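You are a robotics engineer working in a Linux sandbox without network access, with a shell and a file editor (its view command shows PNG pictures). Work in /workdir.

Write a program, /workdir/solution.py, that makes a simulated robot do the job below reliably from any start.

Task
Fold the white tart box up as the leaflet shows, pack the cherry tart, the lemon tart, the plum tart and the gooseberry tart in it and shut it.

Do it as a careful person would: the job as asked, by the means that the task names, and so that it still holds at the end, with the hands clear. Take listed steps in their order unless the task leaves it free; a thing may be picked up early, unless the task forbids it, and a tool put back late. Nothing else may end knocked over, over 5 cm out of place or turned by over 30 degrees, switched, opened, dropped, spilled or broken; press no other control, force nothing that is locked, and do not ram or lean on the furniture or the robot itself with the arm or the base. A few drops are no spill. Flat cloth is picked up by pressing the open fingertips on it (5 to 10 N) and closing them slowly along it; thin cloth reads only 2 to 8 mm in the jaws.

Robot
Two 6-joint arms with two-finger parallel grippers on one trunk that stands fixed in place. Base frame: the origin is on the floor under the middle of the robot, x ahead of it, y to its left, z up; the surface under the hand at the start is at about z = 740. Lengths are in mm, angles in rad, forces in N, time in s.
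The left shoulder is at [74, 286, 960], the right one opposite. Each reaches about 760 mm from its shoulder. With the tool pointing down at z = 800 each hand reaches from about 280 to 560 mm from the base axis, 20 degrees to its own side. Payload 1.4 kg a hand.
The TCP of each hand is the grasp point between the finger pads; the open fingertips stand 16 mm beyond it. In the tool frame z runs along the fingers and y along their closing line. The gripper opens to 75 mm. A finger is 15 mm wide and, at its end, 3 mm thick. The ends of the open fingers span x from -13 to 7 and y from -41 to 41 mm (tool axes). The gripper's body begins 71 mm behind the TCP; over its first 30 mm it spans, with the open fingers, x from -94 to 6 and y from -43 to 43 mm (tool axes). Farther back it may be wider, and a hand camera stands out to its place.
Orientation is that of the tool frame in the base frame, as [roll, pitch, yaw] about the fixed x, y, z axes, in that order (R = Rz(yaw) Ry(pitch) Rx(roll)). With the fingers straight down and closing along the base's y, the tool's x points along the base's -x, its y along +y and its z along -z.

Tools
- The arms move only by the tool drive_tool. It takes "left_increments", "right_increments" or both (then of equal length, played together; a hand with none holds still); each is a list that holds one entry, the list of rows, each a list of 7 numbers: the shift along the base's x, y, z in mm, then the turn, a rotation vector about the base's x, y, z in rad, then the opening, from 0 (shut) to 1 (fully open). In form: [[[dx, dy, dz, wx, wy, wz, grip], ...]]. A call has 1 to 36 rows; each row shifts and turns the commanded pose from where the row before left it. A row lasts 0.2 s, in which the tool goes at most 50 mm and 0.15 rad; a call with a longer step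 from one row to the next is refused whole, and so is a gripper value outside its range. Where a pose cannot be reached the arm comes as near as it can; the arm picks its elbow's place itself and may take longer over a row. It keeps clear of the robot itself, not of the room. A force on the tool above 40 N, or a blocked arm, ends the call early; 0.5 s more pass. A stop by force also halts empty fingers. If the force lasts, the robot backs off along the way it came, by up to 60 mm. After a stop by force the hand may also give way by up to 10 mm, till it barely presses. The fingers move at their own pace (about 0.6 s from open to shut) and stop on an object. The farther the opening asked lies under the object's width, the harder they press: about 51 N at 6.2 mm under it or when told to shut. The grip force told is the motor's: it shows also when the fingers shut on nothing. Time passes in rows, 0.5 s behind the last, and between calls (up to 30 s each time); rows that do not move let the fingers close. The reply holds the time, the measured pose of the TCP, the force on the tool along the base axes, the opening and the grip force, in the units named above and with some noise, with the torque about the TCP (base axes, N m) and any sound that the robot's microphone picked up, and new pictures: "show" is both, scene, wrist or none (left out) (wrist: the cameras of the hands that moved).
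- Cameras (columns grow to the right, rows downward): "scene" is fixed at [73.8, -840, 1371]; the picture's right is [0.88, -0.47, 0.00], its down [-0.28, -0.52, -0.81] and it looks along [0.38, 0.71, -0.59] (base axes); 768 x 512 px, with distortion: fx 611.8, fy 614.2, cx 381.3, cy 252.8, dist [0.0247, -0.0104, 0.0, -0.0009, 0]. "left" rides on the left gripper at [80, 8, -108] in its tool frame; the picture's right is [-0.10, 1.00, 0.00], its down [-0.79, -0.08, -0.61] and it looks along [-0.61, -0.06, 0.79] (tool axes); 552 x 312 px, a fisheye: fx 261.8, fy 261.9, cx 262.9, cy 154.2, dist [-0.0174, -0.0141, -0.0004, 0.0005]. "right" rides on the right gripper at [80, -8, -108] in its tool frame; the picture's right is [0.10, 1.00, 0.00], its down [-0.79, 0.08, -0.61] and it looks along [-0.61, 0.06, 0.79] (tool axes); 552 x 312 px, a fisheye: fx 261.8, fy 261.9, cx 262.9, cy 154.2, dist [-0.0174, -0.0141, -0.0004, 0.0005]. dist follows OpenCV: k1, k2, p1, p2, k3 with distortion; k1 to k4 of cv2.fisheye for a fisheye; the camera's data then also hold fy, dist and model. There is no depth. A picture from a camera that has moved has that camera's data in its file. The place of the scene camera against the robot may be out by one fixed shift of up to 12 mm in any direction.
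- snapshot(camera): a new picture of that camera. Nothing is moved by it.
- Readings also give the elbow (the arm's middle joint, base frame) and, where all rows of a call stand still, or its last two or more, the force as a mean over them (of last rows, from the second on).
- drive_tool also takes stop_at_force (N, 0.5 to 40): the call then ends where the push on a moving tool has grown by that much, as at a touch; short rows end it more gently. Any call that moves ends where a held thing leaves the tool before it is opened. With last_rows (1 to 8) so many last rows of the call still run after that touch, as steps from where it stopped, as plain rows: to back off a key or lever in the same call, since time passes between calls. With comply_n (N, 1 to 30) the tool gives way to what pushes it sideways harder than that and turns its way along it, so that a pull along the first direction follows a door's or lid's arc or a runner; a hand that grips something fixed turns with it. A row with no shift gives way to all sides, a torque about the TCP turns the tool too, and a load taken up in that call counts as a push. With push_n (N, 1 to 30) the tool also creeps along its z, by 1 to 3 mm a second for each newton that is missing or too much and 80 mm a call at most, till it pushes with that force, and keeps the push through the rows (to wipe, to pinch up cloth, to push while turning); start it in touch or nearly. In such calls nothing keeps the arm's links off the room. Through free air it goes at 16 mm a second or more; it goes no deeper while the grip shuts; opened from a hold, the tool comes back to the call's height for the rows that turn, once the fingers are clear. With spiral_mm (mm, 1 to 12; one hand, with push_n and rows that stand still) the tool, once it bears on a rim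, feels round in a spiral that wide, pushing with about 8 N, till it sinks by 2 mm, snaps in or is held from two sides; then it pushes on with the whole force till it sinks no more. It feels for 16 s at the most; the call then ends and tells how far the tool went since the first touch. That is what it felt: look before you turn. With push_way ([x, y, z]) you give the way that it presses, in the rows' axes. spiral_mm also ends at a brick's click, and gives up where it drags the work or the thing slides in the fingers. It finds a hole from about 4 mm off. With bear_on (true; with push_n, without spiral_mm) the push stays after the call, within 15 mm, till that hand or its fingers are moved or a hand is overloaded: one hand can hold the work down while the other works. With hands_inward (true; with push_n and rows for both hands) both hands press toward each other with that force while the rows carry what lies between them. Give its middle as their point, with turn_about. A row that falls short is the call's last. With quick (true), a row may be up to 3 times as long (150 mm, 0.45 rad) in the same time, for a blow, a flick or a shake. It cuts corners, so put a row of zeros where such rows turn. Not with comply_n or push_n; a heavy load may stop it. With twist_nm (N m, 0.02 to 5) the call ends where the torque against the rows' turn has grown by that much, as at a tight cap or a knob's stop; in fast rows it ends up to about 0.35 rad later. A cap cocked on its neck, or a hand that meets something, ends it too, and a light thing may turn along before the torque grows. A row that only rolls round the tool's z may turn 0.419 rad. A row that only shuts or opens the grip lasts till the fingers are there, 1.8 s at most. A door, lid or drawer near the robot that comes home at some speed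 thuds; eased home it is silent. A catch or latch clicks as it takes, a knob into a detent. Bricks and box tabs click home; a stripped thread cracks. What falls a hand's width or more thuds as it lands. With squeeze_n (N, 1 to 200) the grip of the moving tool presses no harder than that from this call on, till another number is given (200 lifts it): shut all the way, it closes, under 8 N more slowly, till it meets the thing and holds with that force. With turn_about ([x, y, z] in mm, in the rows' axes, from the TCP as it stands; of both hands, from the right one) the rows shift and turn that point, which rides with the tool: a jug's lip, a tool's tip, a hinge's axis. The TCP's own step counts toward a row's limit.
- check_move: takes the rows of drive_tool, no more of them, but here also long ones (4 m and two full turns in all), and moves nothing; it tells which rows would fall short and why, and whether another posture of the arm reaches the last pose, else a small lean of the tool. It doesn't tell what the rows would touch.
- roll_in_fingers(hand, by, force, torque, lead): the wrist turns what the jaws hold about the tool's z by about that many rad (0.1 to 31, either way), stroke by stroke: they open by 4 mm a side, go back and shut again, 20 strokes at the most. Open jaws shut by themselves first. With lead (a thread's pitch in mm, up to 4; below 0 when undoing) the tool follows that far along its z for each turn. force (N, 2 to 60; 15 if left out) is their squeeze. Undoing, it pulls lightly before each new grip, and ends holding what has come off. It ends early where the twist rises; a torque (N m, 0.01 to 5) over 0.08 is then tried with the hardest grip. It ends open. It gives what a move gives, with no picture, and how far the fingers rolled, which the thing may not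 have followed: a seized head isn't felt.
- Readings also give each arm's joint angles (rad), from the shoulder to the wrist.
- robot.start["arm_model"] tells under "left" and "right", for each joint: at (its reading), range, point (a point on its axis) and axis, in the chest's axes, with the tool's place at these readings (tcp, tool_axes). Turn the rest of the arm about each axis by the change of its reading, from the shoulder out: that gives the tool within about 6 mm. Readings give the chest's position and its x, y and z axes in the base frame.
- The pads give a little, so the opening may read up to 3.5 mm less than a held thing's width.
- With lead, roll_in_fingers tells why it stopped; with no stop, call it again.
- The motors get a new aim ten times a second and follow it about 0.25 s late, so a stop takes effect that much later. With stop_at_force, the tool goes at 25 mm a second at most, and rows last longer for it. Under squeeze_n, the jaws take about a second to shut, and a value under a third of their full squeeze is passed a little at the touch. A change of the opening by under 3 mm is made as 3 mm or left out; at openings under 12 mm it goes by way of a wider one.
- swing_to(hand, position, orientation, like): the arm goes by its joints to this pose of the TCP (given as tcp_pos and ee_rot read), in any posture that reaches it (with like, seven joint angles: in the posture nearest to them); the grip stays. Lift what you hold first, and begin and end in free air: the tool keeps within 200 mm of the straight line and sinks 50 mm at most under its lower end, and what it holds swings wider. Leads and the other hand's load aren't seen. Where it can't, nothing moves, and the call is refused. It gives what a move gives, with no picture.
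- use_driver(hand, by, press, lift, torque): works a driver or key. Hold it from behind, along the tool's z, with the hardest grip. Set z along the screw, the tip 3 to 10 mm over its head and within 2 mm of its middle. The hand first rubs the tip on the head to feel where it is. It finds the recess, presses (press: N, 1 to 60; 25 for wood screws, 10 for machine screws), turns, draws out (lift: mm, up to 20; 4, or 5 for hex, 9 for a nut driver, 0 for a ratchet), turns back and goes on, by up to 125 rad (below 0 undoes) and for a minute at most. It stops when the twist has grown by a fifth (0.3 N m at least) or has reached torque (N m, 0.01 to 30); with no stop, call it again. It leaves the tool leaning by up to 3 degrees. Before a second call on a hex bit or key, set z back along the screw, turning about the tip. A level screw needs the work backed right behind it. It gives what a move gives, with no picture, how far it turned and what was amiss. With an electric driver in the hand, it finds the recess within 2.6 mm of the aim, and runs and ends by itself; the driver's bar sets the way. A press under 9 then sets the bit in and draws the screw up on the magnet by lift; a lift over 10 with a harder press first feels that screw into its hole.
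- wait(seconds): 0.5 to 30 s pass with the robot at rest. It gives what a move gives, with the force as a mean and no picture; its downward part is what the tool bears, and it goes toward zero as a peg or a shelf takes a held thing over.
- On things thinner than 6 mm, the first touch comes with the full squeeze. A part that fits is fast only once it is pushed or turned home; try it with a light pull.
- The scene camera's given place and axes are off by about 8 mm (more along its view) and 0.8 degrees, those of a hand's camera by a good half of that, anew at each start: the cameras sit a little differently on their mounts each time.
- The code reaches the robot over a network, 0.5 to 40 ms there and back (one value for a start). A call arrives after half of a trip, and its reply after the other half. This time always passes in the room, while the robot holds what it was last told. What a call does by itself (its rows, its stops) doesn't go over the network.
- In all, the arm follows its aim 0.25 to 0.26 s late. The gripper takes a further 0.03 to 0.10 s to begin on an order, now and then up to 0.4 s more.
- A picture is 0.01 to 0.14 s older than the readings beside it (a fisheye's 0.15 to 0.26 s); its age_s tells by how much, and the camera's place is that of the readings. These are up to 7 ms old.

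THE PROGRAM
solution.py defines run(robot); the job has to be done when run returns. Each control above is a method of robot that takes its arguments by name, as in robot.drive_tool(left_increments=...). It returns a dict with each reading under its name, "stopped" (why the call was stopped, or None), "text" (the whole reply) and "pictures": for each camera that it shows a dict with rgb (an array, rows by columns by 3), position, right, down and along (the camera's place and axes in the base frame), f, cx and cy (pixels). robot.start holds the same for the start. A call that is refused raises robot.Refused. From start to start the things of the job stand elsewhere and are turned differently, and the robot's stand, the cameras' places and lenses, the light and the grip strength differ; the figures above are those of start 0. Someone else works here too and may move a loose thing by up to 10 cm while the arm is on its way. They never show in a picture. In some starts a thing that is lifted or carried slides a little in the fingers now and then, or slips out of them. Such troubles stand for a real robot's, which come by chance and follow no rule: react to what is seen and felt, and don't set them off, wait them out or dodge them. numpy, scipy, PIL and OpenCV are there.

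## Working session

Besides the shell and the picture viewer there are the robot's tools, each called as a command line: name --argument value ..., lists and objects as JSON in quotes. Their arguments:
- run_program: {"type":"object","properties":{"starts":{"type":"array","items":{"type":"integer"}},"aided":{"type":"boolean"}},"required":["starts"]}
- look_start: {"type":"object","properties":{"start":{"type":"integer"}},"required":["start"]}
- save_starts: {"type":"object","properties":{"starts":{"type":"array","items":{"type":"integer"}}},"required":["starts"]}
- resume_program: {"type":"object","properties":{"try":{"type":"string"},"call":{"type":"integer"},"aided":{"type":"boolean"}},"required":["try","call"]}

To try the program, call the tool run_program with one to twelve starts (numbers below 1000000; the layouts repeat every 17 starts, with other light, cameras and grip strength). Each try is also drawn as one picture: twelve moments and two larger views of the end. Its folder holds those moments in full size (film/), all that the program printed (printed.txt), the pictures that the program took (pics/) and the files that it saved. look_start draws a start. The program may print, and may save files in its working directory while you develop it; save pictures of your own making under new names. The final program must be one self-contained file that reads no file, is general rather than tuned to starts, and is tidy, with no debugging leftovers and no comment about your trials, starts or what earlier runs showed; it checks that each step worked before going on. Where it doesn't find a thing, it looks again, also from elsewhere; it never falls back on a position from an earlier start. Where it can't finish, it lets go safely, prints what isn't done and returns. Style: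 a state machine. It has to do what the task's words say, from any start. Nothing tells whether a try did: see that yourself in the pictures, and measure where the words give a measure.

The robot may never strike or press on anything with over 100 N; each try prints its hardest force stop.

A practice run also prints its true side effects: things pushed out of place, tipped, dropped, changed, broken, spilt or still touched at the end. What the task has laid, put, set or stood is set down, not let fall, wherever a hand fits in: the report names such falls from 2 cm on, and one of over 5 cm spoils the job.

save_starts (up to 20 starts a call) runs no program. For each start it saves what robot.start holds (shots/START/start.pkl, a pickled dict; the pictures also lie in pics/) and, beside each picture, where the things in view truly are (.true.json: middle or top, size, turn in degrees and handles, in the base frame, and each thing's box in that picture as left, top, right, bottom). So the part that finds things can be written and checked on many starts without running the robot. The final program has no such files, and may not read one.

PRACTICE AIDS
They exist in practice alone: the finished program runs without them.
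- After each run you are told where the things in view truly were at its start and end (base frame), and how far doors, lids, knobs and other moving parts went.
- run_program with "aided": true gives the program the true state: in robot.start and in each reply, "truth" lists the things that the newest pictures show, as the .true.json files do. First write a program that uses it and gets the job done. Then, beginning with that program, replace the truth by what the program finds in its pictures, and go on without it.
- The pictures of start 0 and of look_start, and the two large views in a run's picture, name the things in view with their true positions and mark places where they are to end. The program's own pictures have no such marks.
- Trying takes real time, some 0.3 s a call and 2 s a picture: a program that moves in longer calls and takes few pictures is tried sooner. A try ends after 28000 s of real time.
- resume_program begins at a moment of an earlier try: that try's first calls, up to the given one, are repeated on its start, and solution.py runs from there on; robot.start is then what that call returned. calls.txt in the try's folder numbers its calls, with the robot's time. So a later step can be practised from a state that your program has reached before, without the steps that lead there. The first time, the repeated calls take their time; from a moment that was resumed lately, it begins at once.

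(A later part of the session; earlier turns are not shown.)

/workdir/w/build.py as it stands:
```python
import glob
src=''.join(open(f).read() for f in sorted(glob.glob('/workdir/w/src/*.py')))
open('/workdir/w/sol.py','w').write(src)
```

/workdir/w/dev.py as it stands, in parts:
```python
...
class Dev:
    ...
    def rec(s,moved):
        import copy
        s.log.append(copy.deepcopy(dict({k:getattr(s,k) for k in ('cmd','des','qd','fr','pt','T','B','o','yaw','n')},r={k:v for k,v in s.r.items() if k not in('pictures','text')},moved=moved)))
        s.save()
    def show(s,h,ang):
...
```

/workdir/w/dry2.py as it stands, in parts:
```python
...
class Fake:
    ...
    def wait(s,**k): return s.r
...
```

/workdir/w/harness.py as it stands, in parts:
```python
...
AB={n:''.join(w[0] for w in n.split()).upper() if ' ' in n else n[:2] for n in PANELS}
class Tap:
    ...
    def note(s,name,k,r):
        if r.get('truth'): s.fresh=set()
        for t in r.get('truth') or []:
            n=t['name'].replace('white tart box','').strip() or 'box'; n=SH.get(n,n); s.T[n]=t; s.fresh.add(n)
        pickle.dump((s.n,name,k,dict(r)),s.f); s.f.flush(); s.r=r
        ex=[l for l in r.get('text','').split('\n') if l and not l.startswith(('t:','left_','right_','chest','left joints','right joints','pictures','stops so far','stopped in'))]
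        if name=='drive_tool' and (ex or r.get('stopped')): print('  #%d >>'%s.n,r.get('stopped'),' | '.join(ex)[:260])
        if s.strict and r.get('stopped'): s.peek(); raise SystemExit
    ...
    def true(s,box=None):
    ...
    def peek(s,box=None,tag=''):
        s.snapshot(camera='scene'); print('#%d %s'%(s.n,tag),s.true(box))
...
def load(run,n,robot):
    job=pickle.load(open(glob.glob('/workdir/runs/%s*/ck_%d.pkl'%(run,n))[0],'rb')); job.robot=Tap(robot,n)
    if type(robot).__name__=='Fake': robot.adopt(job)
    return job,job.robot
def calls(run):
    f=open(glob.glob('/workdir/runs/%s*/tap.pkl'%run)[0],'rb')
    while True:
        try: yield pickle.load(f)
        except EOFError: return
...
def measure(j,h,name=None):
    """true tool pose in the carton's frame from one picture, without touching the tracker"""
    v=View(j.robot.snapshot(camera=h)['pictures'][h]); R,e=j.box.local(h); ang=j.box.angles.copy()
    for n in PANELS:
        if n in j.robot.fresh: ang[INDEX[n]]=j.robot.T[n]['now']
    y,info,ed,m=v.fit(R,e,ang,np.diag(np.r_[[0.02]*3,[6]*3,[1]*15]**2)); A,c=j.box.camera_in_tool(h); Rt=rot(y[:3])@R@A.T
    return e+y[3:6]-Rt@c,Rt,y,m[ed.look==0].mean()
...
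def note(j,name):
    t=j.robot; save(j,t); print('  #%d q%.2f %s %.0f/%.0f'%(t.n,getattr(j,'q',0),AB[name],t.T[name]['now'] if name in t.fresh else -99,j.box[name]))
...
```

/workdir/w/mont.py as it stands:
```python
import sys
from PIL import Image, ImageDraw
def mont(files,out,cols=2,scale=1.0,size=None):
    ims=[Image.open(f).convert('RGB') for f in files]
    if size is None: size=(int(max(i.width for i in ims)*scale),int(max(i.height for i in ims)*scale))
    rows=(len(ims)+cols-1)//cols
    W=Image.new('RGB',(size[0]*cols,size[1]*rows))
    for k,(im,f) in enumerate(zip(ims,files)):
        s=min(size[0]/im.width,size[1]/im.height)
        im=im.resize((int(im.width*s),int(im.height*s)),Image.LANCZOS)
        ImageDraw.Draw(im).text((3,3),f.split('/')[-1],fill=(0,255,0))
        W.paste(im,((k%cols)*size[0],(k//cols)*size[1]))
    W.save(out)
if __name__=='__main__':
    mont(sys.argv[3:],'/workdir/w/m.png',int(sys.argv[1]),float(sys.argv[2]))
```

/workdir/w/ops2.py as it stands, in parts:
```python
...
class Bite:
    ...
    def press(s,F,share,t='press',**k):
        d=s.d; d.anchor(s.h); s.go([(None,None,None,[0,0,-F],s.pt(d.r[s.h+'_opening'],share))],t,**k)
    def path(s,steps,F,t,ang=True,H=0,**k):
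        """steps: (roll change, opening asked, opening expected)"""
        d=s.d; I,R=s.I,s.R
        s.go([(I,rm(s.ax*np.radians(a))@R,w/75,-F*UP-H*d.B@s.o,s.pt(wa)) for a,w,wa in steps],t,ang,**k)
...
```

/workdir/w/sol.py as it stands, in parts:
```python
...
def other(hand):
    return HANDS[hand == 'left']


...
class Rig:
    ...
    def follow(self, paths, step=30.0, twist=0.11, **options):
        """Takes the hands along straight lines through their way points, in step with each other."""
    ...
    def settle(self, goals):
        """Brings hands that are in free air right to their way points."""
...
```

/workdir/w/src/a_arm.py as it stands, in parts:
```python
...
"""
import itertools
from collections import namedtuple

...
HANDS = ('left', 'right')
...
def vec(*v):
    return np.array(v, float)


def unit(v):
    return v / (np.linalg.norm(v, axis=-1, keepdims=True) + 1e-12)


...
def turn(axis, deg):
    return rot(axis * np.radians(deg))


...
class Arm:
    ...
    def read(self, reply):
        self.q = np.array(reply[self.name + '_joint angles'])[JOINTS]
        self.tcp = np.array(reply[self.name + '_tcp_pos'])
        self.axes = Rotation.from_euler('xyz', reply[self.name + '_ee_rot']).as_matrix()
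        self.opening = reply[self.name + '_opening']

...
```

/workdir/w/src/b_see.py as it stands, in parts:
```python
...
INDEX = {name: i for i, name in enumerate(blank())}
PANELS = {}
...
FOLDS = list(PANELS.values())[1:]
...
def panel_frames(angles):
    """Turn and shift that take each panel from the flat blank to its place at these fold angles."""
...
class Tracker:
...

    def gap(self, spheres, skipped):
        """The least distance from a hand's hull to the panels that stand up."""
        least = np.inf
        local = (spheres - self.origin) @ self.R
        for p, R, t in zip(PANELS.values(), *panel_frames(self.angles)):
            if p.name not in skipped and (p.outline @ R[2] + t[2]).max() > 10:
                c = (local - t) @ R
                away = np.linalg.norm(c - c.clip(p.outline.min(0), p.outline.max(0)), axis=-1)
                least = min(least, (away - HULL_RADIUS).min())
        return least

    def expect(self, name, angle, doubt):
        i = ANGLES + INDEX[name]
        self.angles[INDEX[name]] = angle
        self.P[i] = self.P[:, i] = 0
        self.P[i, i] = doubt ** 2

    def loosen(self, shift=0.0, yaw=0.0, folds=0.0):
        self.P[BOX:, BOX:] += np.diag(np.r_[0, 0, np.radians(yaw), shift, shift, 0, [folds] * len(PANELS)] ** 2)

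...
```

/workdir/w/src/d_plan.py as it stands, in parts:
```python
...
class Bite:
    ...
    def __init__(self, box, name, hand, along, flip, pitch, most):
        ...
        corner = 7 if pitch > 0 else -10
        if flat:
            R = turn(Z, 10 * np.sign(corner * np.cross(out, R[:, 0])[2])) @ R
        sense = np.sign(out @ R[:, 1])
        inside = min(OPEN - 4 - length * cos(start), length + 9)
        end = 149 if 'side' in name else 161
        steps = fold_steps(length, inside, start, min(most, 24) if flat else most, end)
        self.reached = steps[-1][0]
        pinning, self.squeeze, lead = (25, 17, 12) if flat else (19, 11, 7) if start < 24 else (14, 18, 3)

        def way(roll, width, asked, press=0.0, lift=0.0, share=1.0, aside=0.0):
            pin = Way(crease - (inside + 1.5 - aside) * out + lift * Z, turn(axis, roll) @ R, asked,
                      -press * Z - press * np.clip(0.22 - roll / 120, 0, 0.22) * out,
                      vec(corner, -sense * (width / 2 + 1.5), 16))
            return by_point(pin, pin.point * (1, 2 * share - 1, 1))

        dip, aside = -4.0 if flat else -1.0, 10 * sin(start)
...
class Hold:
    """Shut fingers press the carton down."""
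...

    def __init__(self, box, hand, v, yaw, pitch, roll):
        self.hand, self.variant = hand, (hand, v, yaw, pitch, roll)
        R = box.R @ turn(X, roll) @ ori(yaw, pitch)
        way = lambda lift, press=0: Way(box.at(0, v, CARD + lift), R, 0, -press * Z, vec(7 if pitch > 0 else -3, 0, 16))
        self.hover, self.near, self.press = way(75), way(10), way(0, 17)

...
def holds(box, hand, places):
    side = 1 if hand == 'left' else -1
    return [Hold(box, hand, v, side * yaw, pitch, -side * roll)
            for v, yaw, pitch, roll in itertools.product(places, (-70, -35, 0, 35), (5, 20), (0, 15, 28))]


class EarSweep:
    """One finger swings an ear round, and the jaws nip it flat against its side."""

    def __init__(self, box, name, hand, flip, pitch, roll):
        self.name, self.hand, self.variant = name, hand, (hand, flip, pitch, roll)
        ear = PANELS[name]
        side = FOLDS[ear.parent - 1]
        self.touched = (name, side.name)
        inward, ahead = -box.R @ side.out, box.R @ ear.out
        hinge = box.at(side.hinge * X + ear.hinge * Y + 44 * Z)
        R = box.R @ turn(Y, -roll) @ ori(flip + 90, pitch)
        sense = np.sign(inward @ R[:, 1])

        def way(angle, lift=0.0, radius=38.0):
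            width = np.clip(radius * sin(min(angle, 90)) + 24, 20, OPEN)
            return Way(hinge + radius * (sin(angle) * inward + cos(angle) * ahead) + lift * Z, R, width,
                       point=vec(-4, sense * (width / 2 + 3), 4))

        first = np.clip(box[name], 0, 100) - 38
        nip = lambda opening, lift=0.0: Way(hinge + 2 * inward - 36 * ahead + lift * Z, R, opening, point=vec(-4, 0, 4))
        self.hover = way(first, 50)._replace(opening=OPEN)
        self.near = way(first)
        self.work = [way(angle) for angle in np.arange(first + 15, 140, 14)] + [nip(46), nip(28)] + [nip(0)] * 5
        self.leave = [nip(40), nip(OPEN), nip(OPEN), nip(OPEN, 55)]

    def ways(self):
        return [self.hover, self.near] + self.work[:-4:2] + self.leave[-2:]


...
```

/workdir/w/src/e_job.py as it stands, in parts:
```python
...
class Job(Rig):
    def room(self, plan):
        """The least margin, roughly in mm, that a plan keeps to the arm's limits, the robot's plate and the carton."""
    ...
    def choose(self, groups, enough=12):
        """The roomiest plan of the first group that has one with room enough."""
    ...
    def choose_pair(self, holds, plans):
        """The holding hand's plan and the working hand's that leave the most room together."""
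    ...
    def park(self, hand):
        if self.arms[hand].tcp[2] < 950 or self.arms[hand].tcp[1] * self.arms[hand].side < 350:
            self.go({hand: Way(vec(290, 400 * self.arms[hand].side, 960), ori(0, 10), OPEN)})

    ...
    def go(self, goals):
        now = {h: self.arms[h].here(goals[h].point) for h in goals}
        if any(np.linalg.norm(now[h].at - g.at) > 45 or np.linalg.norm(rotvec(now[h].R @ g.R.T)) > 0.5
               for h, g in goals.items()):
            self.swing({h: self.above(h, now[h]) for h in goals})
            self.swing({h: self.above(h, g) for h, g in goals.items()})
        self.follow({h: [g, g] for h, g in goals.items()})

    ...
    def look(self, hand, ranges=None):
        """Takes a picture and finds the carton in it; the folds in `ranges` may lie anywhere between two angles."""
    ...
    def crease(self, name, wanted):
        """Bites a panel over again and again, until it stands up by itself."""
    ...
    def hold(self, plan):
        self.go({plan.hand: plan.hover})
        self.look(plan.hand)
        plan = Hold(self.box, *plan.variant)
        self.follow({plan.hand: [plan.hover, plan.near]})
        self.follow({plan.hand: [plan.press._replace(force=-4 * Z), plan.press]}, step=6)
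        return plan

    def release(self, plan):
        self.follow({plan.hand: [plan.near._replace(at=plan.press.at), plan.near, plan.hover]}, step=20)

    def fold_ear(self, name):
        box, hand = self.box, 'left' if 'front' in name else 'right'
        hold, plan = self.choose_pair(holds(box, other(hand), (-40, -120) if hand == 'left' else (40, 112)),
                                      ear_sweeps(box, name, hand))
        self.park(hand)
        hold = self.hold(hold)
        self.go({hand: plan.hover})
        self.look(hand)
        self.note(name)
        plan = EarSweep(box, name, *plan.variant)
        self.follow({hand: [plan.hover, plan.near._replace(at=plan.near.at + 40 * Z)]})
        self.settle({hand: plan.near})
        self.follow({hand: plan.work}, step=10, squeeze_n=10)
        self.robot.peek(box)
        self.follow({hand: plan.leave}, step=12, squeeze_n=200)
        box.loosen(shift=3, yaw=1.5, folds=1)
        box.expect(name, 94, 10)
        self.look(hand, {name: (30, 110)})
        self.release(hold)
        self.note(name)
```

View /workdir/w/m.png

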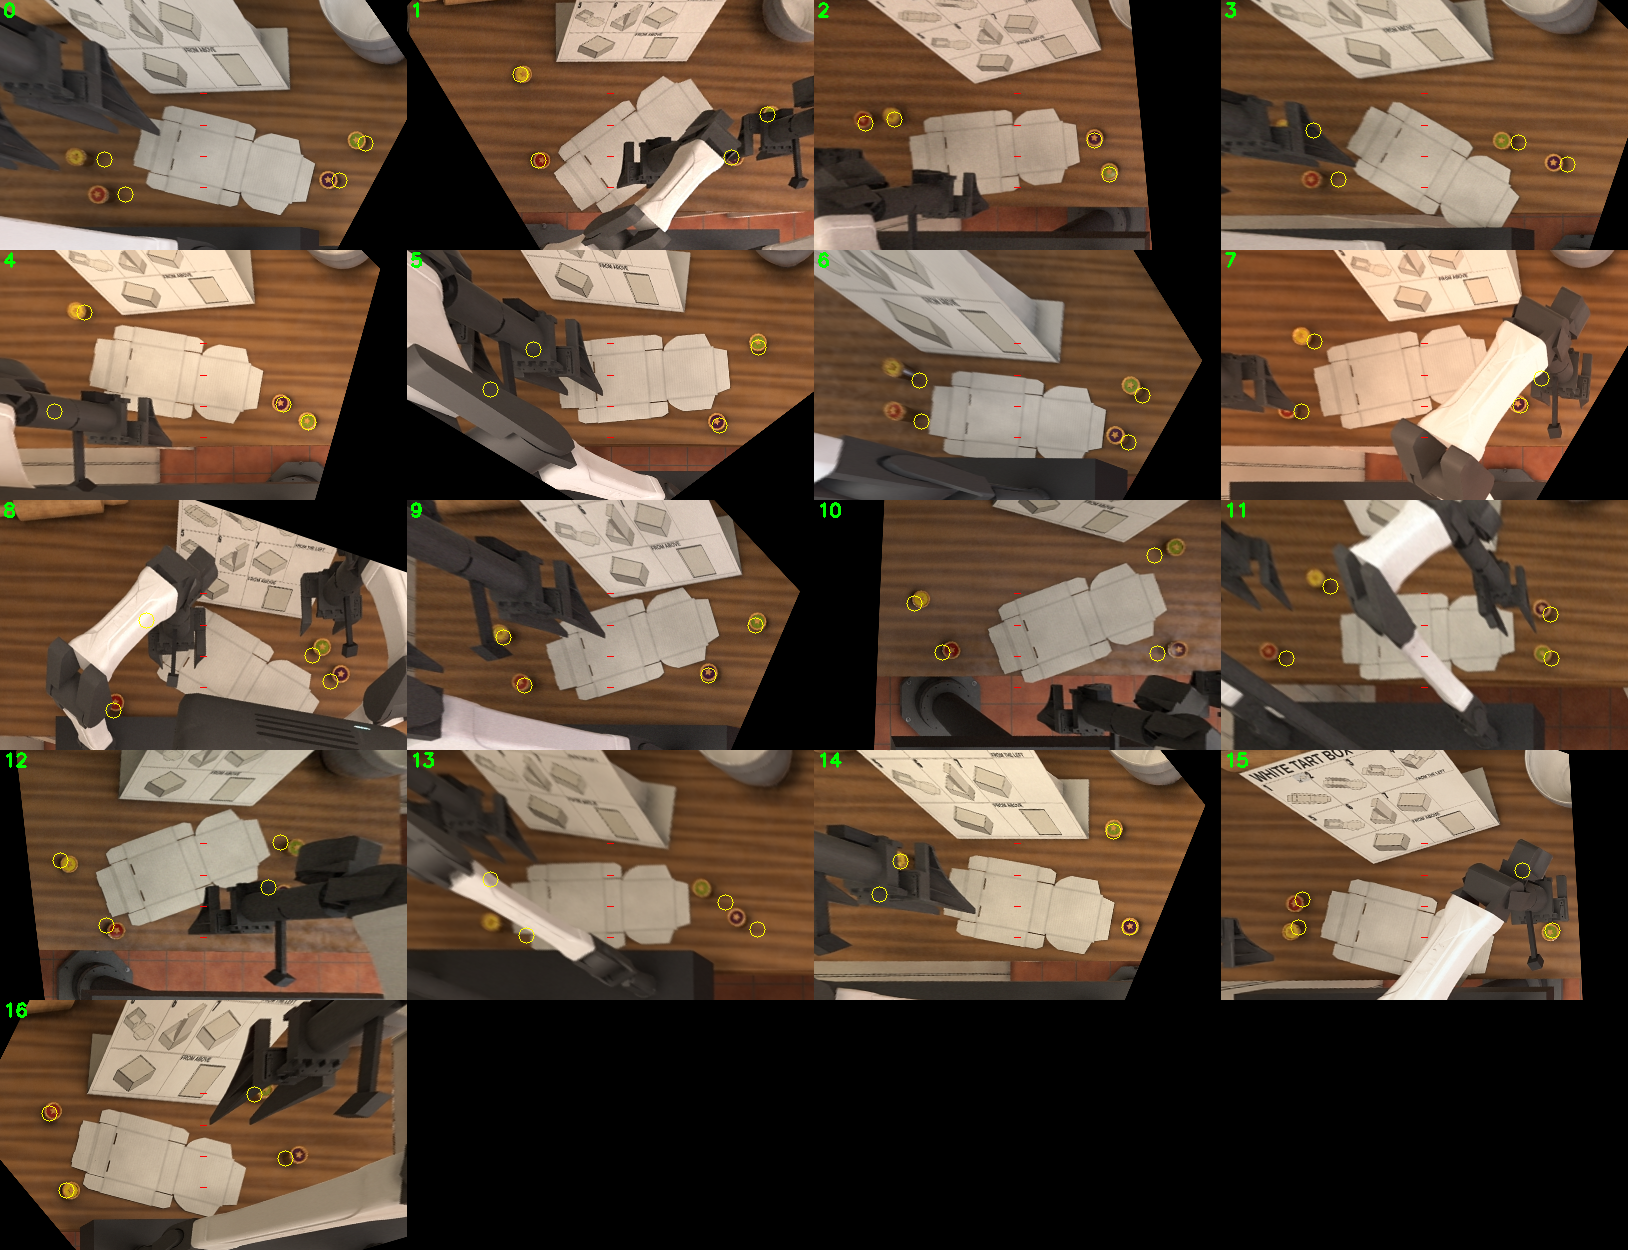

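```bash
cd /workdir; python - <<'E'
p='w/src/b_see.py'; s=open(p).read()
s=s.replace("""    def gap(self, spheres, skipped):""","""    def moved(self, shift, twist):
        \"\"\"The carton as it would lie after a shift and a twist.\"\"\"
        twin = copy.copy(self)
        twin.origin, twin.R = self.origin + shift, turn(Z, twist) @ self.R
        return twin

    def gap(self, spheres, skipped):""")
open(p,'w').write(s)
p='w/src/a_arm.py'; s=open(p).read()
s=s.replace("import itertools\n","import copy\nimport itertools\n")
open(p,'w').write(s)
p='w/src/d_plan.py'; s=open(p).read()
s=s.replace("""class EarSweep:""","""class Drag:
    \"\"\"Shut fingers press on the carton and slide it over the table.\"\"\"
    touched = ()

    def __init__(self, box, shift, twist, *variant):
        self.hand, self.variant = variant[0], variant
        first, *rest = (Hold(box.moved(shift * share, twist * share), *variant) for share in (0, 0.25, 0.5, 0.75, 1))
        self.hover, self.near, self.last = first.hover, first.near, rest[-1]
        self.work = [first.press._replace(force=-4 * Z), first.press._replace(force=-11 * Z)]
        for a, b in zip([first] + rest, rest):
            self.work.append(b.press._replace(force=-11 * Z + 3 * unit(b.press.at - a.press.at)))
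        self.leave = [self.last.press._replace(force=0 * Z), self.last.near, self.last.hover]

    def ways(self):
        return [self.hover, self.work[1], self.work[-1], self.last.hover]


class EarSweep:""")
open(p,'w').write(s)
p='w/src/e_job.py'; s=open(p).read()
s=s.replace("""    def fold_ear(self, name):""","""    def drag(self, shift, twist=0):
        box = self.box
        plans = self.choose_pair(*([Drag(box, shift, twist, *hold.variant) for hold in holds(box, hand, places)]
                                   for hand, places in (('left', (20,)), ('right', (-215,)))))
        self.go({p.hand: p.hover for p in plans})
        self.follow({p.hand: [p.near] for p in plans})
        self.follow({p.hand: p.work for p in plans}, step=7)
        self.follow({p.hand: p.leave for p in plans}, step=20)
        goal = box.moved(shift, twist)
        box.origin, box.R = goal.origin, goal.R
        box.loosen(shift=8, yaw=3)
        for hand in HANDS:
            self.look(hand)

    def fold_ear(self, name):""")
open(p,'w').write(s)
E
cat > solution.py <<'E'
import sys; sys.path.insert(0,'/workdir/w')
from harness import *
def run(robot):
    j,tap=load('054',110,robot); Tap.strict=False
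    j.drag(vec(-35,0,0),6); tap.peek(j.box)
    j.crease('far side',74); print(tap.true(j.box))
    j.fold_ear('near back ear'); print(tap.true(j.box))
E
python w/dry2.py 2>&1 | cut -c1-200 | tail -20
```

```text
pair 38 ('left', 20, 0, 5, 0) ('right', -215, 35, 5, 0)
#117  true [415, 47] y-10 est [397, 30] y-6.8 NS=-0/78
  #123 q0.85 FS -99/0
l 60 180 5 38 plan 32 | th-99 r0/23 w59/59 g0 in75 z13 sl0  #129 q0.85 FS -99/13
l 60 180 5 38 plan 65 | th-99 r0/38 w57/57 g0 in75 z13 sl0  #135 q0.85 FS -99/31
l 60 180 5 38 plan 147 | th-99 r0/38 w19/19 g0 in75 z13 sl0  #142 q0.85 FS -99/76
true [415, 47] y-10 est [397, 30] y-6.8 NS=-0/78 FS=?/76
pair 35 ('left', 112, -70, 5, -15) ('right', 0, 28, 0)
  #150 q0.85 NBE 0/-0
#154  true [415, 47] y-10 est [397, 30] y-6.8 NS=-0/78 FS=?/76
  #156 q0.85 NBE 0/94
true [415, 47] y-10 est [397, 30] y-6.8 NS=-0/78 NBE=0/94 FS=?/76
14 dry done 43 calls 378 rows 1 s
```

resume_program --try "054_start14" --call 110 --aided true

```text
start 14: the program ran to its end; ended at 463 s after 118 calls; force stops 0; side effects: none; picture: runs/055_start14/film.png
truly, at the start (base frame, mm): white tart box middle [415.0, 49.0, 741.0], turned 170.0 degrees; cherry tart middle [439.0, 442.0, 750.0], turned 147.0 degrees; white tart box inside top [414.0, 47.0, 743.0], turned 170.0 degrees; lemon tart middle [543.0, 374.0, 750.0], turned -117.0 degrees; plum tart middle [332.0, -359.0, 750.0], turned -134.0 degrees; gooseberry tart middle [640.0, -308.0, 750.0], turned 64.0 degrees; white tart box right front ear middle [330.0, 179.0, 741.0], turned to -0.0 degrees (shut 90.0, open 0.0); white tart box wall top middle [440.0, 187.0, 741.0], turned to -0.0 degrees (shut 90.0, open 0.0); white tart box front wall middle [435.0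, 159.0, 741.0], turned to -0.0 degrees (shut 90.0, open 0.0); white tart box inner wall middle [445.0, 215.0, 741.0], turned to -0.0 degrees (shut 90.0, open 0.0); white tart box right lid wing middle [279.0, -153.0, 741.0], turned to 0.0 degrees (shut 90.0, open 0.0); white tart box right side middle [309.0, 68.0, 741.0], turned to -0.0 degrees (shut 90.0, open 0.0); white tart box right back ear middle [289.0, -42.0, 741.0], turned to 0.0 degrees (shut 90.0, open 0.0); white tart box lid middle [375.0, -167.0, 741.0], turned to 0.0 degrees (shut 90.0, open 0.0); white tart box back wall middle [394.0, -62.0, 741.0], turned to -0.0 degrees (shut 90.0, open 0.0); white tart box lid flap middle [356.0, -268.0, 741.0], turned to 0.0 degrees (shut 90.0, open 0.0)
truly, at the end (base frame, mm): white tart box middle [386.0, 47.0, 742.0], turned 168.0 degrees; cherry tart middle [439.0, 442.0, 750.0], turned 147.0 degrees; white tart box inside top [385.0, 45.0, 743.0], turned 168.0 degrees; lemon tart middle [543.0, 374.0, 750.0], turned -117.0 degrees; plum tart middle [332.0, -359.0, 750.0], turned -134.0 degrees; gooseberry tart middle [640.0, -308.0, 750.0], turned 64.0 degrees; white tart box right side middle [301.0, 65.0, 767.0], turned to 77.9 degrees (shut 90.0, open 0.0); white tart box front wall middle [410.0, 156.0, 741.0], turned to 0.0 degrees (shut 90.0, open 0.0); white tart box right back ear middle [277.0, -44.0, 766.0], turned to -0.7 degrees (shut 90.0, open 0.0); white tart box wall top middle [416.0, 185.0, 742.0], turned to 0.2 degrees (shut 90.0, open 0.0); white tart box left front ear middle [494.0, 138.0, 766.0], turned to -0.0 degrees (shut 90.0, open 0.0); white tart box inner wall middle [422.0, 212.0, 742.0], turned to 0.2 degrees (shut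 90.0, open 0.0); white tart box right front ear middle [324.0, 175.0, 766.0], turned to -0.9 degrees (shut 90.0, open 0.0); white tart box back wall middle [362.0, -63.0, 742.0], turned to -0.1 degrees (shut 90.0, open 0.0); white tart box left side middle [471.0, 28.0, 767.0], turned to 78.2 degrees (shut 90.0, open 0.0); white tart box left back ear middle [447.0, -81.0, 767.0], turned to 0.1 degrees (shut 90.0, open 0.0)
truly, parts that move: white tart box right front ear turns from 90 (shut) to 0 (open) degrees: -0 at the start, -0.9 to -0 on the way, -0.9 at the end; white tart box wall top turns from 90 (shut) to 0 (open) degrees: -0 at the start, -0 to 0.2 on the way, 0.2 at the end; white tart box front wall turns from 90 (shut) to 0 (open) degrees: -0 at the start, -0 to 0.3 on the way, 0 at the end; white tart box inner wall turns from 90 (shut) to 0 (open) degrees: -0 at the start, -0 to 0.2 on the way, 0.2 at the end; white tart box right lid wing turns from 90 (shut) to 0 (open) degrees: 0 at the start, 0 to 0 on the way, 0 at the end; white tart box right side turns from 90 (shut) to 0 (open) degrees: -0 at the start, -0 to 130 on the way, 77.9 at the end; white tart box right back ear turns from 90 (shut) to 0 (open) degrees: 0 at the start, -0.7 to 1.4 on the way, -0.7 at the end; white tart box lid turns from 90 (shut) to 0 (open) degrees: 0 at the start, -0.1 to 0 on the way, 0 at the end
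pair 38 ('left', 20, 0, 5, 0) ('right', -215, 35, 5, 0)
#119  true [429, 41] y-10 est [424, 29] y-11.7 NS=77/77
  #126 q0.85 FS 0/0
l 60 0 -5 38 plan 32  #132 >> stopped in row 15 (left hand): the arm was blocked (hand on something outside); the commanded pose is now the measured one 
  #138 q0.83 FS 11/9
l 60 0 -5 38 plan 59  #145 >> stopped in row 13 (left hand): the arm was blocked (hand on something outside); the commanded pose is now the measured one 
  #152 q0.84 FS 27/24
  #159 q0.78 FS 27/25
r -60 0 20 38 plan 81 | th61 r37/37 w56/56 g0 in16 z2 sl5  #170 q0.82 FS 29/29
r -60 0 20 38 plan 145 | th60 r41/38 w43/16 g15 in0 z4 sl18  #182 q0.81 FS 32/32
r -60 0 20 38 plan 146 | th72 r41/38 w37/18 g14 in1 z7 sl18  #194 q0.71 FS 42/41
r -60 0 20 38 plan 147 | th131 r38/38 w18/19 g2 in27 z1 sl2  #206 q0.75 FS 78/77
true [384, 45] y-13 est [383, 38] y-13.9 in=?/2 NS=76/77 FS=78/77
pair 35 ('left', 112, -70, 5, -15) ('right', 0, 28, -10)
  #219 q0.74 NBE -0/0
#225  true [384, 45] y-13 est [383, 38] y-14.1 in=0/2 NS=96/76 FS=78/77
  #228 q0.70 NBE -1/-2
true [386, 45] y-12 est [389, 35] y-13.4 in=0/3 NS=78/76 FS=78/78
```

```bash
cd /workdir; ls runs/055_start14/pics | tail -12; python - <<'E'
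import sys; sys.path.insert(0,'/workdir/w')
from harness import *
for n,name,k,r in calls('055'):
    if name=='drive_tool' and (111<=n<=118 or 129<=n<=133 or 220<=n<=227):
        print(n,[ (h[0],len(k[h+'_increments'][0]),np.round(r[h+'_tcp_pos']),np.round(r[h+'_force']),round(r[h+'_opening'])) for h in HANDS if h+'_increments' in k],r['stopped'])
E
cat w/t9.py
```

```text
240_right.json
240_right.png
245_right.json
245_right.png
252_left.json
252_left.png
259_right.json
259_right.png
265_scene.json
265_scene.png
267_right.json
267_right.png
111 [('l', 2, array([287., 405., 977.]), array([-0., -0., -0.]), 75), ('r', 2, array([353.,   1., 867.]), array([ 0., -0., -1.]), 74)] None
112 [('l', 28, array([443.,  58., 862.]), array([-2.,  2.,  0.]), 0), ('r', 28, array([ 396., -167.,  867.]), array([ 0.,  0., -0.]), 0)] None
113 [('l', 3, array([447.,  56., 832.]), array([ 0., -0., -0.]), 0), ('r', 3, array([ 397., -168.,  836.]), array([0., 0., 0.]), 0)] None
114 [('l', 3, array([446.,  56., 767.]), array([-1.,  1., -0.]), 0), ('r', 3, array([ 396., -169.,  769.]), array([-1., -0., -0.]), 0)] None
115 [('l', 13, array([431.,  56., 759.]), array([ 6.,  0., 10.]), 0), ('r', 13, array([ 386., -169.,  758.]), array([ 3.,  2., 11.]), 0)] None
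116 [('l', 10, array([409.,  58., 829.]), array([-1.,  0., -1.]), 0), ('r', 10, array([ 383., -170.,  836.]), array([ 1.,  0., -2.]), 0)] None
129 [('l', 1, array([536.,  75., 764.]), array([ 4., -1., -1.]), 75)] None
130 [('l', 1, array([537.,  76., 768.]), array([ 2., -1.,  0.]), 75)] None
131 [('l', 13, array([526.,  79., 753.]), array([ 0.,  1., 27.]), 75)] None
132 [('l', 15, array([526.,  77., 771.]), array([ 1., -0.,  3.]), 59)] stopped in row 15 (left hand): the arm was blocked (hand on something outside); the commanded pose is now the measured one
133 [('l', 19, array([525.,  81., 823.]), array([-3.,  0., -0.]), 75)] None
220 [('r', 2, array([238., -38., 833.]), array([-0.,  0.,  0.]), 20)] None
221 [('r', 2, array([237., -37., 791.]), array([ 0., -0.,  0.]), 20)] None
222 [('r', 1, array([238., -39., 788.]), array([-0., -0.,  0.]), 20)] None
223 [('r', 1, array([239., -38., 790.]), array([ 0.,  0., -0.]), 20)] None
224 [('r', 20, array([284.,  14., 788.]), array([-2., -1.,  2.]), 0)] None
226 [('r', 8, array([292.,  21., 844.]), array([ 0.,  0., -1.]), 75)] None
from harness import *
cmd={}
for n,name,k,r in calls(sys.argv[1]):
    if name=='start':
        A={h:Arm(h,r) for h in HANDS}; cmd={h:A[h].command for h in HANDS}
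    if name!='drive_tool': continue
    for h in HANDS:
        A[h].read(r)
        if h+'_increments' not in k: continue
        rows=k[h+'_increments'][0]; m=len(rows)
        if r['stopped']: m=int(r['stopped'].split('row ')[1].split()[0])
        for x in rows[:m]: cmd[h]=cmd[h][0]+x[:3],rot(x[3:6])@cmd[h][1]
        d=cmd[h][0]-A[h].tcp; a=np.linalg.norm(rotvec(cmd[h][1]@A[h].axes.T))
        if r['stopped'] or np.linalg.norm(d)>25: print(n,h,m,len(rows),'dev',d,'%.0f %.2f'%(np.linalg.norm(d),a),'dq',(A[h].inverse(*cmd[h])[0]-A[h].q).round(2).tolist(),(r['stopped'] or '')[28:55])
        if r['stopped']: cmd[h]=A[h].tcp,A[h].axes
```

```bash
cd /workdir/w; python t9.py 055 | cut -c1-170; cd ..; python w/mont.py 2 1.0 runs/055_start14/pics/259_right.png runs/055_start14/pics/265_scene.png runs/055_start14/pics/267_right.png runs/055_start14/pics/252_left.png
```

```text
115 left 13 13 dev [-58.1  15.9 -31.2] 68 0.22 dq [0.02, 0.06, 0.05, 0.1, -0.05, 0.01] 
115 right 13 13 dev [-42.   -9.8 -12.2] 45 0.14 dq [0.02, 0.02, 0.06, 0.06, -0.01, 0.0] 
131 left 13 13 dev [ -80.2   48.8 -100.6] 138 0.36 dq [0.0, 0.18, 0.09, 0.07, 0.12, 0.0] 
132 left 15 15 dev [-129.1   66.9  -98.7] 176 0.54 dq [-0.0, 0.12, 0.11, 0.3, 0.11, -0.04] ): the arm was blocked (han
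135 left 1 1 dev [15.5 -5.8 20.7] 26 0.08 dq [-0.0, -0.03, -0.01, -0.04, -0.02, 0.01] 
144 left 10 10 dev [-52.8  31.4 -75.7] 97 0.23 dq [0.0, 0.12, 0.09, 0.01, 0.08, -0.01] 
145 left 13 13 dev [-102.6   50.2  -88.2] 144 0.45 dq [0.0, 0.09, 0.08, 0.27, 0.05, -0.07] ): the arm was blocked (han
165 right 8 8 dev [-55.8 -19.2 -55.7] 81 0.21 dq [0.02, 0.08, 0.09, 0.04, 0.0, 0.01] 
166 right 14 14 dev [-66.2 -31.  -59.2] 94 0.28 dq [0.02, 0.05, 0.07, 0.16, -0.06, 0.03] 
176 right 8 8 dev [-52.7 -19.3 -52.7] 77 0.20 dq [0.02, 0.08, 0.08, 0.05, 0.0, 0.01] 
177 right 23 23 dev [-83.8 -33.4 -75.7] 118 0.36 dq [0.03, 0.07, 0.07, 0.21, -0.11, 0.06] 
188 right 8 8 dev [-50.6 -19.3 -47.8] 72 0.19 dq [0.02, 0.07, 0.08, 0.04, 0.0, 0.01] 
189 right 23 23 dev [-78.5 -33.  -72. ] 111 0.35 dq [0.02, 0.07, 0.07, 0.19, -0.13, 0.05] 
200 right 9 9 dev [-49.3 -22.7 -43.9] 70 0.18 dq [0.02, 0.07, 0.08, 0.04, 0.0, 0.01] 
201 right 20 20 dev [-63.9 -35.8 -56.3] 92 0.29 dq [0.02, 0.06, 0.06, 0.17, -0.11, 0.04] 
215 left 8 8 dev [-21.6  12.5 -26.3] 36 0.15 dq [-0.0, 0.11, -0.06, 0.1, 0.02, -0.01] 
```

View /workdir/w/m.png

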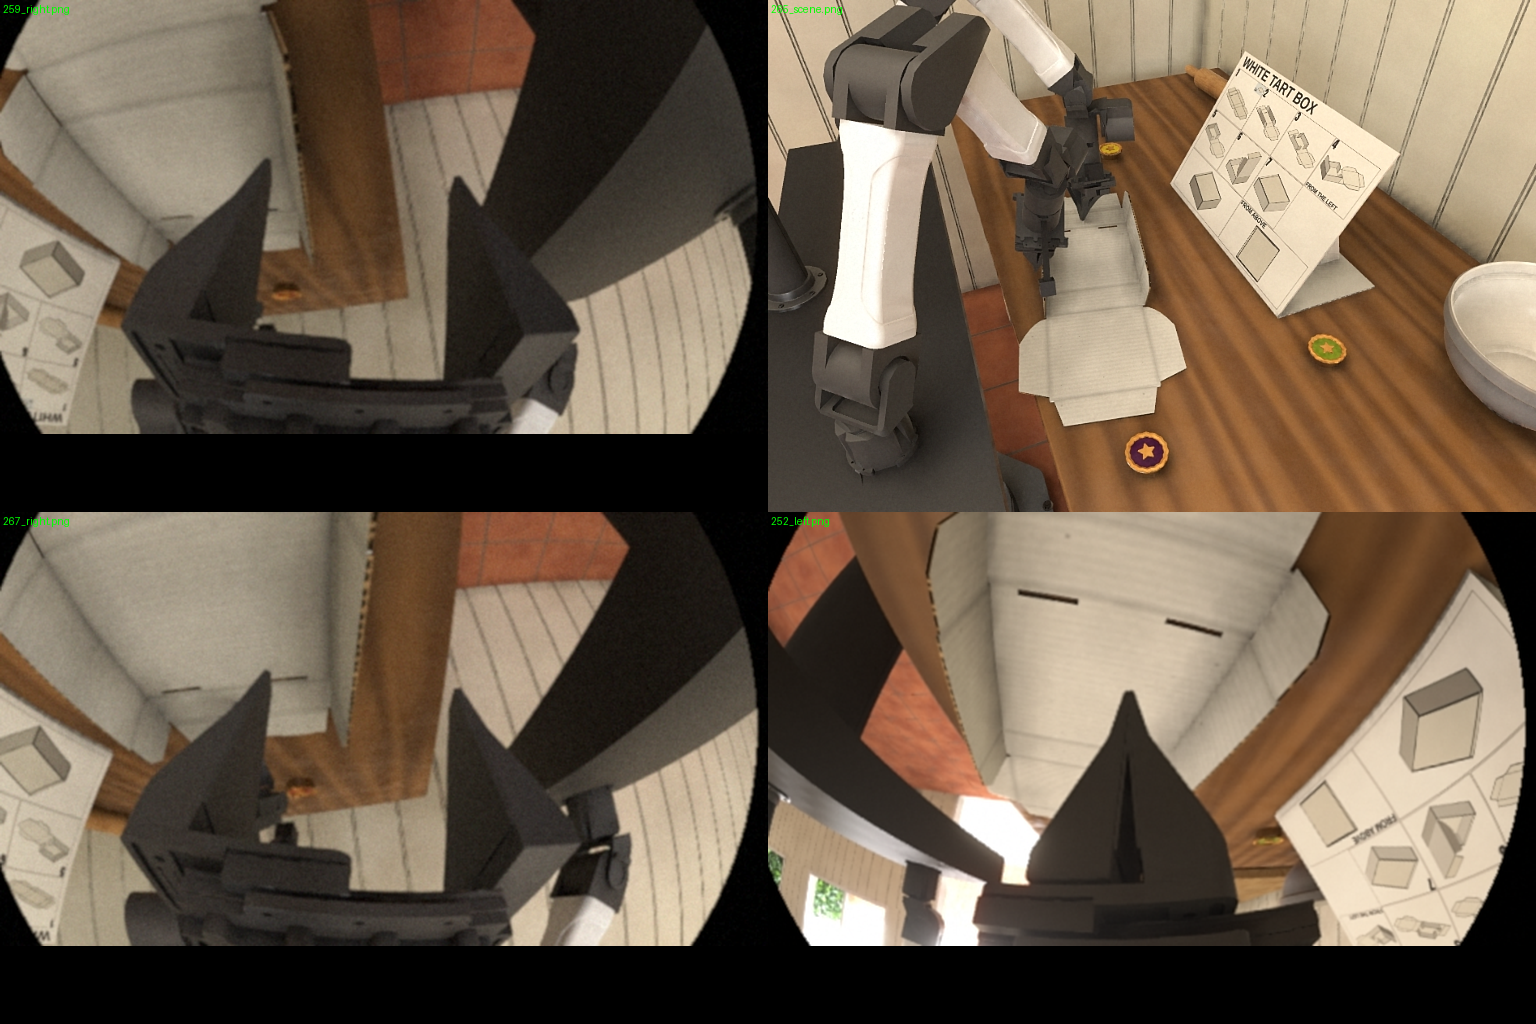

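```bash
cd /workdir; cat > solution.py <<'E'
import sys; sys.path.insert(0,'/workdir/w')
from harness import *
def run(robot):
    j,tap=load('055',219,robot); Tap.strict=False; box=j.box; hand='right'
    plan = EarSweep(box,'near back ear','right', 0, 28, -10)
    j.follow({hand: [plan.hover, plan.near._replace(at=plan.near.at + 40 * Z)]})
    j.settle({hand: plan.near})
    for w in [plan.near]+plan.work[:6]:
        j.follow({hand:[w]},step=10)
        t,R,y,q=measure(j,hand)
        print('plan',box.R.T@(w.at-box.origin),'seen',t+R@w.point,'q%.2f'%q,j.reply['right_force'],j.reply['right_opening']); tap.peek()
E
```

```text
(no output)
```

resume_program --try "055_start14" --call 219 --aided true

```text
start 14: the program ran to its end; ended at 458 s after 26 calls; force stops 0; side effects: gk carton front is still touched; gk carton right back ear is still touched; picture: runs/056_start14/film.png
truly, at the start (base frame, mm): white tart box middle [415.0, 49.0, 741.0], turned 170.0 degrees; cherry tart middle [439.0, 442.0, 750.0], turned 147.0 degrees; white tart box inside top [414.0, 47.0, 743.0], turned 170.0 degrees; lemon tart middle [543.0, 374.0, 750.0], turned -117.0 degrees; plum tart middle [332.0, -359.0, 750.0], turned -134.0 degrees; gooseberry tart middle [640.0, -308.0, 750.0], turned 64.0 degrees; white tart box right front ear middle [330.0, 179.0, 741.0], turned to -0.0 degrees (shut 90.0, open 0.0); white tart box wall top middle [440.0, 187.0, 741.0], turned to -0.0 degrees (shut 90.0, open 0.0); white tart box front wall middle [435.0, 159.0, 741.0], turned to -0.0 degrees (shut 90.0, open 0.0); white tart box inner wall middle [445.0, 215.0, 741.0], turned to -0.0 degrees (shut 90.0, open 0.0); white tart box right lid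 wing middle [279.0, -153.0, 741.0], turned to 0.0 degrees (shut 90.0, open 0.0); white tart box right side middle [309.0, 68.0, 741.0], turned to -0.0 degrees (shut 90.0, open 0.0); white tart box right back ear middle [289.0, -42.0, 741.0], turned to 0.0 degrees (shut 90.0, open 0.0); white tart box lid middle [375.0, -167.0, 741.0], turned to 0.0 degrees (shut 90.0, open 0.0); white tart box back wall middle [394.0, -62.0, 741.0], turned to -0.0 degrees (shut 90.0, open 0.0); white tart box lid flap middle [356.0, -268.0, 741.0], turned to 0.0 degrees (shut 90.0, open 0.0)
truly, at the end (base frame, mm): white tart box middle [384.0, 47.0, 742.0], turned 167.0 degrees; cherry tart middle [439.0, 442.0, 750.0], turned 147.0 degrees; white tart box inside top [384.0, 45.0, 744.0], turned 167.0 degrees; lemon tart middle [543.0, 374.0, 750.0], turned -117.0 degrees; plum tart middle [332.0, -359.0, 750.0], turned -134.0 degrees; gooseberry tart middle [640.0, -308.0, 750.0], turned 64.0 degrees; white tart box front wall middle [409.0, 156.0, 741.0], turned to 0.4 degrees (shut 90.0, open 0.0); white tart box wall top middle [416.0, 184.0, 741.0], turned to 0.2 degrees (shut 90.0, open 0.0); white tart box right back ear middle [292.0, -46.0, 766.0], turned to 13.9 degrees (shut 90.0, open 0.0); white tart box inner wall middle [422.0, 212.0, 742.0], turned to 0.2 degrees (shut 90.0, open 0.0); white tart box right front ear middle [336.0, 173.0, 766.0], turned to -0.0 degrees (shut 90.0, open 0.0); white tart box left front ear middle [494.0, 137.0, 766.0], turned to -0.0 degrees (shut 90.0, open 0.0); white tart box right lid wing middle [240.0, -149.0, 742.0], turned to 0.0 degrees (shut 90.0, open 0.0); white tart box back wall middle [359.0, -63.0, 742.0], turned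 to -2.0 degrees (shut 90.0, open 0.0); white tart box right side middle [311.0, 64.0, 767.0], turned to 103.8 degrees (shut 90.0, open 0.0); white tart box left side middle [469.0, 28.0, 767.0], turned to 78.3 degrees (shut 90.0, open 0.0)
truly, parts that move: white tart box right front ear turns from 90 (shut) to 0 (open) degrees: -0 at the start, -0 to -0 on the way, -0 at the end; white tart box wall top turns from 90 (shut) to 0 (open) degrees: -0 at the start, -0 to 0.2 on the way, 0.2 at the end; white tart box front wall turns from 90 (shut) to 0 (open) degrees: -0 at the start, -0 to 0.4 on the way, 0.4 at the end; white tart box inner wall turns from 90 (shut) to 0 (open) degrees: -0 at the start, -0 to 0.2 on the way, 0.2 at the end; white tart box right lid wing turns from 90 (shut) to 0 (open) degrees: 0 at the start, 0 to 0 on the way, 0 at the end; white tart box right side turns from 90 (shut) to 0 (open) degrees: -0 at the start, -0 to 103.8 on the way, 103.8 at the end; white tart box right back ear turns from 90 (shut) to 0 (open) degrees: 0 at the start, 0 to 14.2 on the way, 13.9 at the end; white tart box lid turns from 90 (shut) to 0 (open) degrees: 0 at the start, -0.1 to 0.2 on the way, 0.2 at the end
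plan [-104.8 -111.3   44. ] seen [-106.9 -113.5   44. ] q0.57 [-0.1, 0.1, -0.3] 19.8
#227  true [384, 45] y-13 NS=76 FS=78
plan [ -96.3 -116.3   44. ] seen [ -98.9 -117.2   43.7] q0.55 [-0.2, -0.4, 0.5] 19.8
#230  true [384, 45] y-13 NS=76 FS=78
plan [ -87.4 -118.8   44. ] seen [ -93.7 -117.1   44.2] q0.47 [-2.0, -0.1, 0.8] 19.5
#233  true [384, 45] y-13 NS=79 NBE=6 FS=78
plan [ -78.1 -119.1   44. ] seen [ -85.1 -117.1   44.3] q0.51 [-1.9, -0.5, -0.2] 27.6
#236  true [384, 45] y-13 NS=88 NBE=9 FS=78
plan [ -69.1 -117.2   44. ] seen [ -77.2 -116.4   43.2] q0.53 [-1.6, -0.3, -0.1] 36.4
#239  true [384, 45] y-13 NS=94 NBE=12
plan [ -60.7 -113.1   44. ] seen [ -72.3 -117.1   43.1] q0.64 [-2.9, -0.2, 1.0] 44.2
#242  true [384, 45] y-13 NS=98 NBE=14
plan [ -53.7 -107.2   44. ] seen [ -68.6 -116.8   41.5] q0.65 [-3.2, -2.9, 3.2] 52.0
#245  true [384, 45] y-13 NS=104 NBE=14 FS=78
```

```bash
cd /workdir; python - <<'E'
p='w/src/b_see.py'; s=open(p).read()
s=s.replace("""    def moved(self, shift, twist):""","""    def placed(self, name, spot, folds=()):
        \"\"\"Where a spot of the flat blank lies, and how its panel is turned, with some folds set to other angles.\"\"\"
        angles = self.angles.copy()
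        for fold, angle in dict(folds).items():
            angles[INDEX[fold]] = angle
        R, t = (f[INDEX[name]] for f in panel_frames(angles))
        return self.at(R @ spot + t), self.R @ R

    def moved(self, shift, twist):""")
open(p,'w').write(s)
p='w/src/d_plan.py'; s=open(p).read()
s=s[:s.index('class EarSweep:')]+'''class EarTwist:
    """The jaws take an ear by its upper edge and turn it about its crease."""

    def __init__(self, box, name, hand, flip, lean, upright, ahead):
        self.name, self.hand, self.variant = name, hand, (hand, flip, lean, upright, ahead)
        ear = PANELS[name]
        side = FOLDS[ear.parent - 1]
        self.touched = (name, side.name)
        down = -cos(lean) * side.out - sin(lean) * ear.out
        axes = np.array([np.cross(flip * Z, down), flip * Z, down]).T

        def way(angle, opening, lift=0.0, lead=0.0, stand=upright):
            at = box.placed(name, 132 * side.out + ear.hinge * Y + 33 * ear.out, {name: angle, side.name: stand})[0]
            R = box.placed(name, ear.hinge, {name: angle + lead, side.name: stand})[1] @ axes
            return Way(at + lift * Z, R, opening, point=vec(-4, 0, 0))

        first, stand = np.clip(box[name], 0, 90), box[side.name]
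        self.hover, self.near = (way(first, OPEN, 60, ahead, stand), way(first, 36, 0, ahead, stand))
        self.take = [way(first + ahead / 2, 0, 0, ahead / 2, stand)] * 6
        self.work = [way(angle, 0) for angle in np.linspace(first + ahead + 8, 152, 14)]
        self.leave = [way(angle, 0) for angle in (135, 120, 105, 90)] + [way(88, 30)] * 3 + [way(88, 30, 40),
                                                                                        way(88, OPEN, 60)]

    def ways(self):
        return [self.hover, self.near] + self.work[::-3] + self.leave[-1:]


def ear_twists(box, name, hand):
    for ahead in (0, 18, 32):
        yield [EarTwist(box, name, hand, *variant, ahead)
               for variant in itertools.product((1, -1), (0, 14, -14, 26), (78, 86))]
'''
s=s.replace("(25, 17, 12) if flat else (19, 11, 7) if start < 24 else (14, 18, 3)","(25, 17, 12) if flat else (19, 10, 8) if start < 50 else (14, 14, 3)")
s=s.replace("-11 * Z + 3 * unit","-11 * Z + 5.5 * unit")
s=s.replace("self.hover, self.near, self.press = way(75), way(10), way(0, 17)","self.hover, self.near, self.press = way(75), way(10), way(0, force)")
s=s.replace("def __init__(self, box, hand, v, yaw, pitch, roll):\n        self.hand, self.variant = hand, (hand, v, yaw, pitch, roll)","def __init__(self, box, hand, v, yaw, pitch, roll, force=12):\n        self.hand, self.variant = hand, (hand, v, yaw, pitch, roll, force)")
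open(p,'w').write(s)
p='w/src/e_job.py'; s=open(p).read()
s=s[:s.index('    def fold_ear(self, name):')]+'''    def fold_ear(self, name):
        box, hand = self.box, 'left' if 'front' in name else 'right'
        hold, plan = self.choose_pair(holds(box, other(hand), (-40, -120) if hand == 'left' else (40, 112)),
                                      [self.choose(ear_twists(box, name, hand))])
        self.park(hand)
        hold = self.hold(hold)
        self.go({hand: plan.hover})
        self.look(hand)
        self.note(name)
        plan = EarTwist(box, name, *plan.variant)
        self.follow({hand: [plan.hover, plan.near._replace(at=plan.near.at + 30 * Z)]})
        self.settle({hand: plan.near})
        self.follow({hand: plan.take + plan.work}, step=10, squeeze_n=28)
        self.robot.peek(box)
        self.robot.wait(seconds=20)
        self.follow({hand: plan.leave}, step=12, squeeze_n=200)
        box.loosen(shift=3, yaw=1.5, folds=1)
        box.expect(name, 85, 10)
        self.look(hand, {name: (30, 110)})
        self.release(hold)
        self.note(name)
'''
open(p,'w').write(s)
E
cat > w/t12.py <<'E'
import sys; sys.path.insert(0,'/workdir/w')
from dry2 import *
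f=Fake(14); j=Job(f); b=j.box
def best(name):
    b.angles[:]=0; b.angles[INDEX['near side']]=78;b.angles[INDEX['far side']]=78
    return '|'.join('/'.join('%3d'%max(max(j.room(p) for p in g),-99) for g in ear_twists(b,name,h)) for h in HANDS)
import multiprocessing as mp
def job(a):
    cx,cy,yaw=a
    b.origin=vec(cx,cy,740); b.R=turn(Z,yaw)
    return '%4d %4d %3d  '%a+'  '.join('%s %s'%(AB[n],best(n)) for n in PANELS if 'ear' in n.split())
with mp.Pool(2) as p:
    for r in p.imap(job,[(cx,cy,yaw) for cy,yaw in ((40,0),(40,-25),(0,30),(150,0),(220,-15),(-80,20)) for cx in (360,410)]): print(r,flush=True)
E
time python w/t12.py
```

```text
 360   40   0  NFE  40/ 40/ 40|-22/-22/-22  NBE  27/ 23/ 23|-19/ 40/ 40  FFE  40/ 40/ 40|-96/-99/-99  FBE -28/-60/-82| 40/ 40/ 40
 410   40   0  NFE  40/ 40/ 40| -3/ -3/ -3  NBE  40/ 40/ 40|  1/ 40/ 40  FFE  30/ 40/ 40|-99/-99/-99  FBE -76/-99/-99|-42/-31/-42
 360   40 -25  NFE  40/ 40/ 40|-53/-53/-55  NBE   3/  4/  7|-99/-99/-46  FFE -53/ 13/ 40|-99/-77/-80  FBE -51/-79/-73| 11/ 11/ 11
 410   40 -25  NFE  40/ 40/ 40|-74/-74/-76  NBE  40/ 40/ 40|-99/-78/-19  FFE -89/-56/-45|-99/-99/-99  FBE -90/-99/-97| 21/ 19/ 16
 360    0  30  NFE -99/-99/-55|  1/  3/ -1  NBE -83/-81/-77| 40/ 40/ 40  FFE  24/ 16/ 12|-78/-99/-98  FBE -82/-56/-46|-78/-45/ -9
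 410    0  30  NFE -99/-87/-26| 32/ 40/ 40  NBE -49/-49/-51| 40/ 40/ 40  FFE  21/ 21/ 21|-99/-99/-99  FBE -99/-79/-91|-99/-80/-48
 360  150   0  NFE  40/ 40/ 40|-89/-88/-88  NBE  40/ 40/ 40|-78/ -4/ 11  FFE  40/ 40/ 40|-99/-99/-99  FBE   2/  0/-16|-13/-59/-57
 410  150   0  NFE  40/ 40/ 40|-99/-99/-99  NBE  40/ 40/ 40|-56/-17/ 33  FFE  13/ 40/ 40|-99/-99/-99  FBE -64/-60/-76| -3/-59/-51
 360  220 -15  NFE  40/ 40/ 40|-99/-99/-99  NBE   7/ 17/ 26|-84/-77/-52  FFE  40/ 37/ 40|-99/-99/-99  FBE  40/ 38/ 40|-56/-53/-53
 410  220 -15  NFE  40/ 40/ 40|-99/-99/-99  NBE  40/ 40/ 40|-41/ -4/-32  FFE  -7/-22/ 23|-99/-99/-99  FBE   0/ -2/ 40|-50/-42/-40
 360  -80  20  NFE -99/-93/-33|  4/  7/ 14  NBE -73/-73/-75| 40/ 40/ 40  FFE  14/ 14/ 14|-52/-56/-53  FBE -99/-99/-99|  5/ 40/ 40
 410  -80  20  NFE -99/-66/ -9| 40/ 40/ 40  NBE -92/-92/-94| 40/ 40/ 40  FFE  -2/ -2/ -2|-68/-98/-80  FBE -99/-99/-99|-69/ -2/  7
real	0m17.321s
user	0m33.910s
sys	0m0.077s
```

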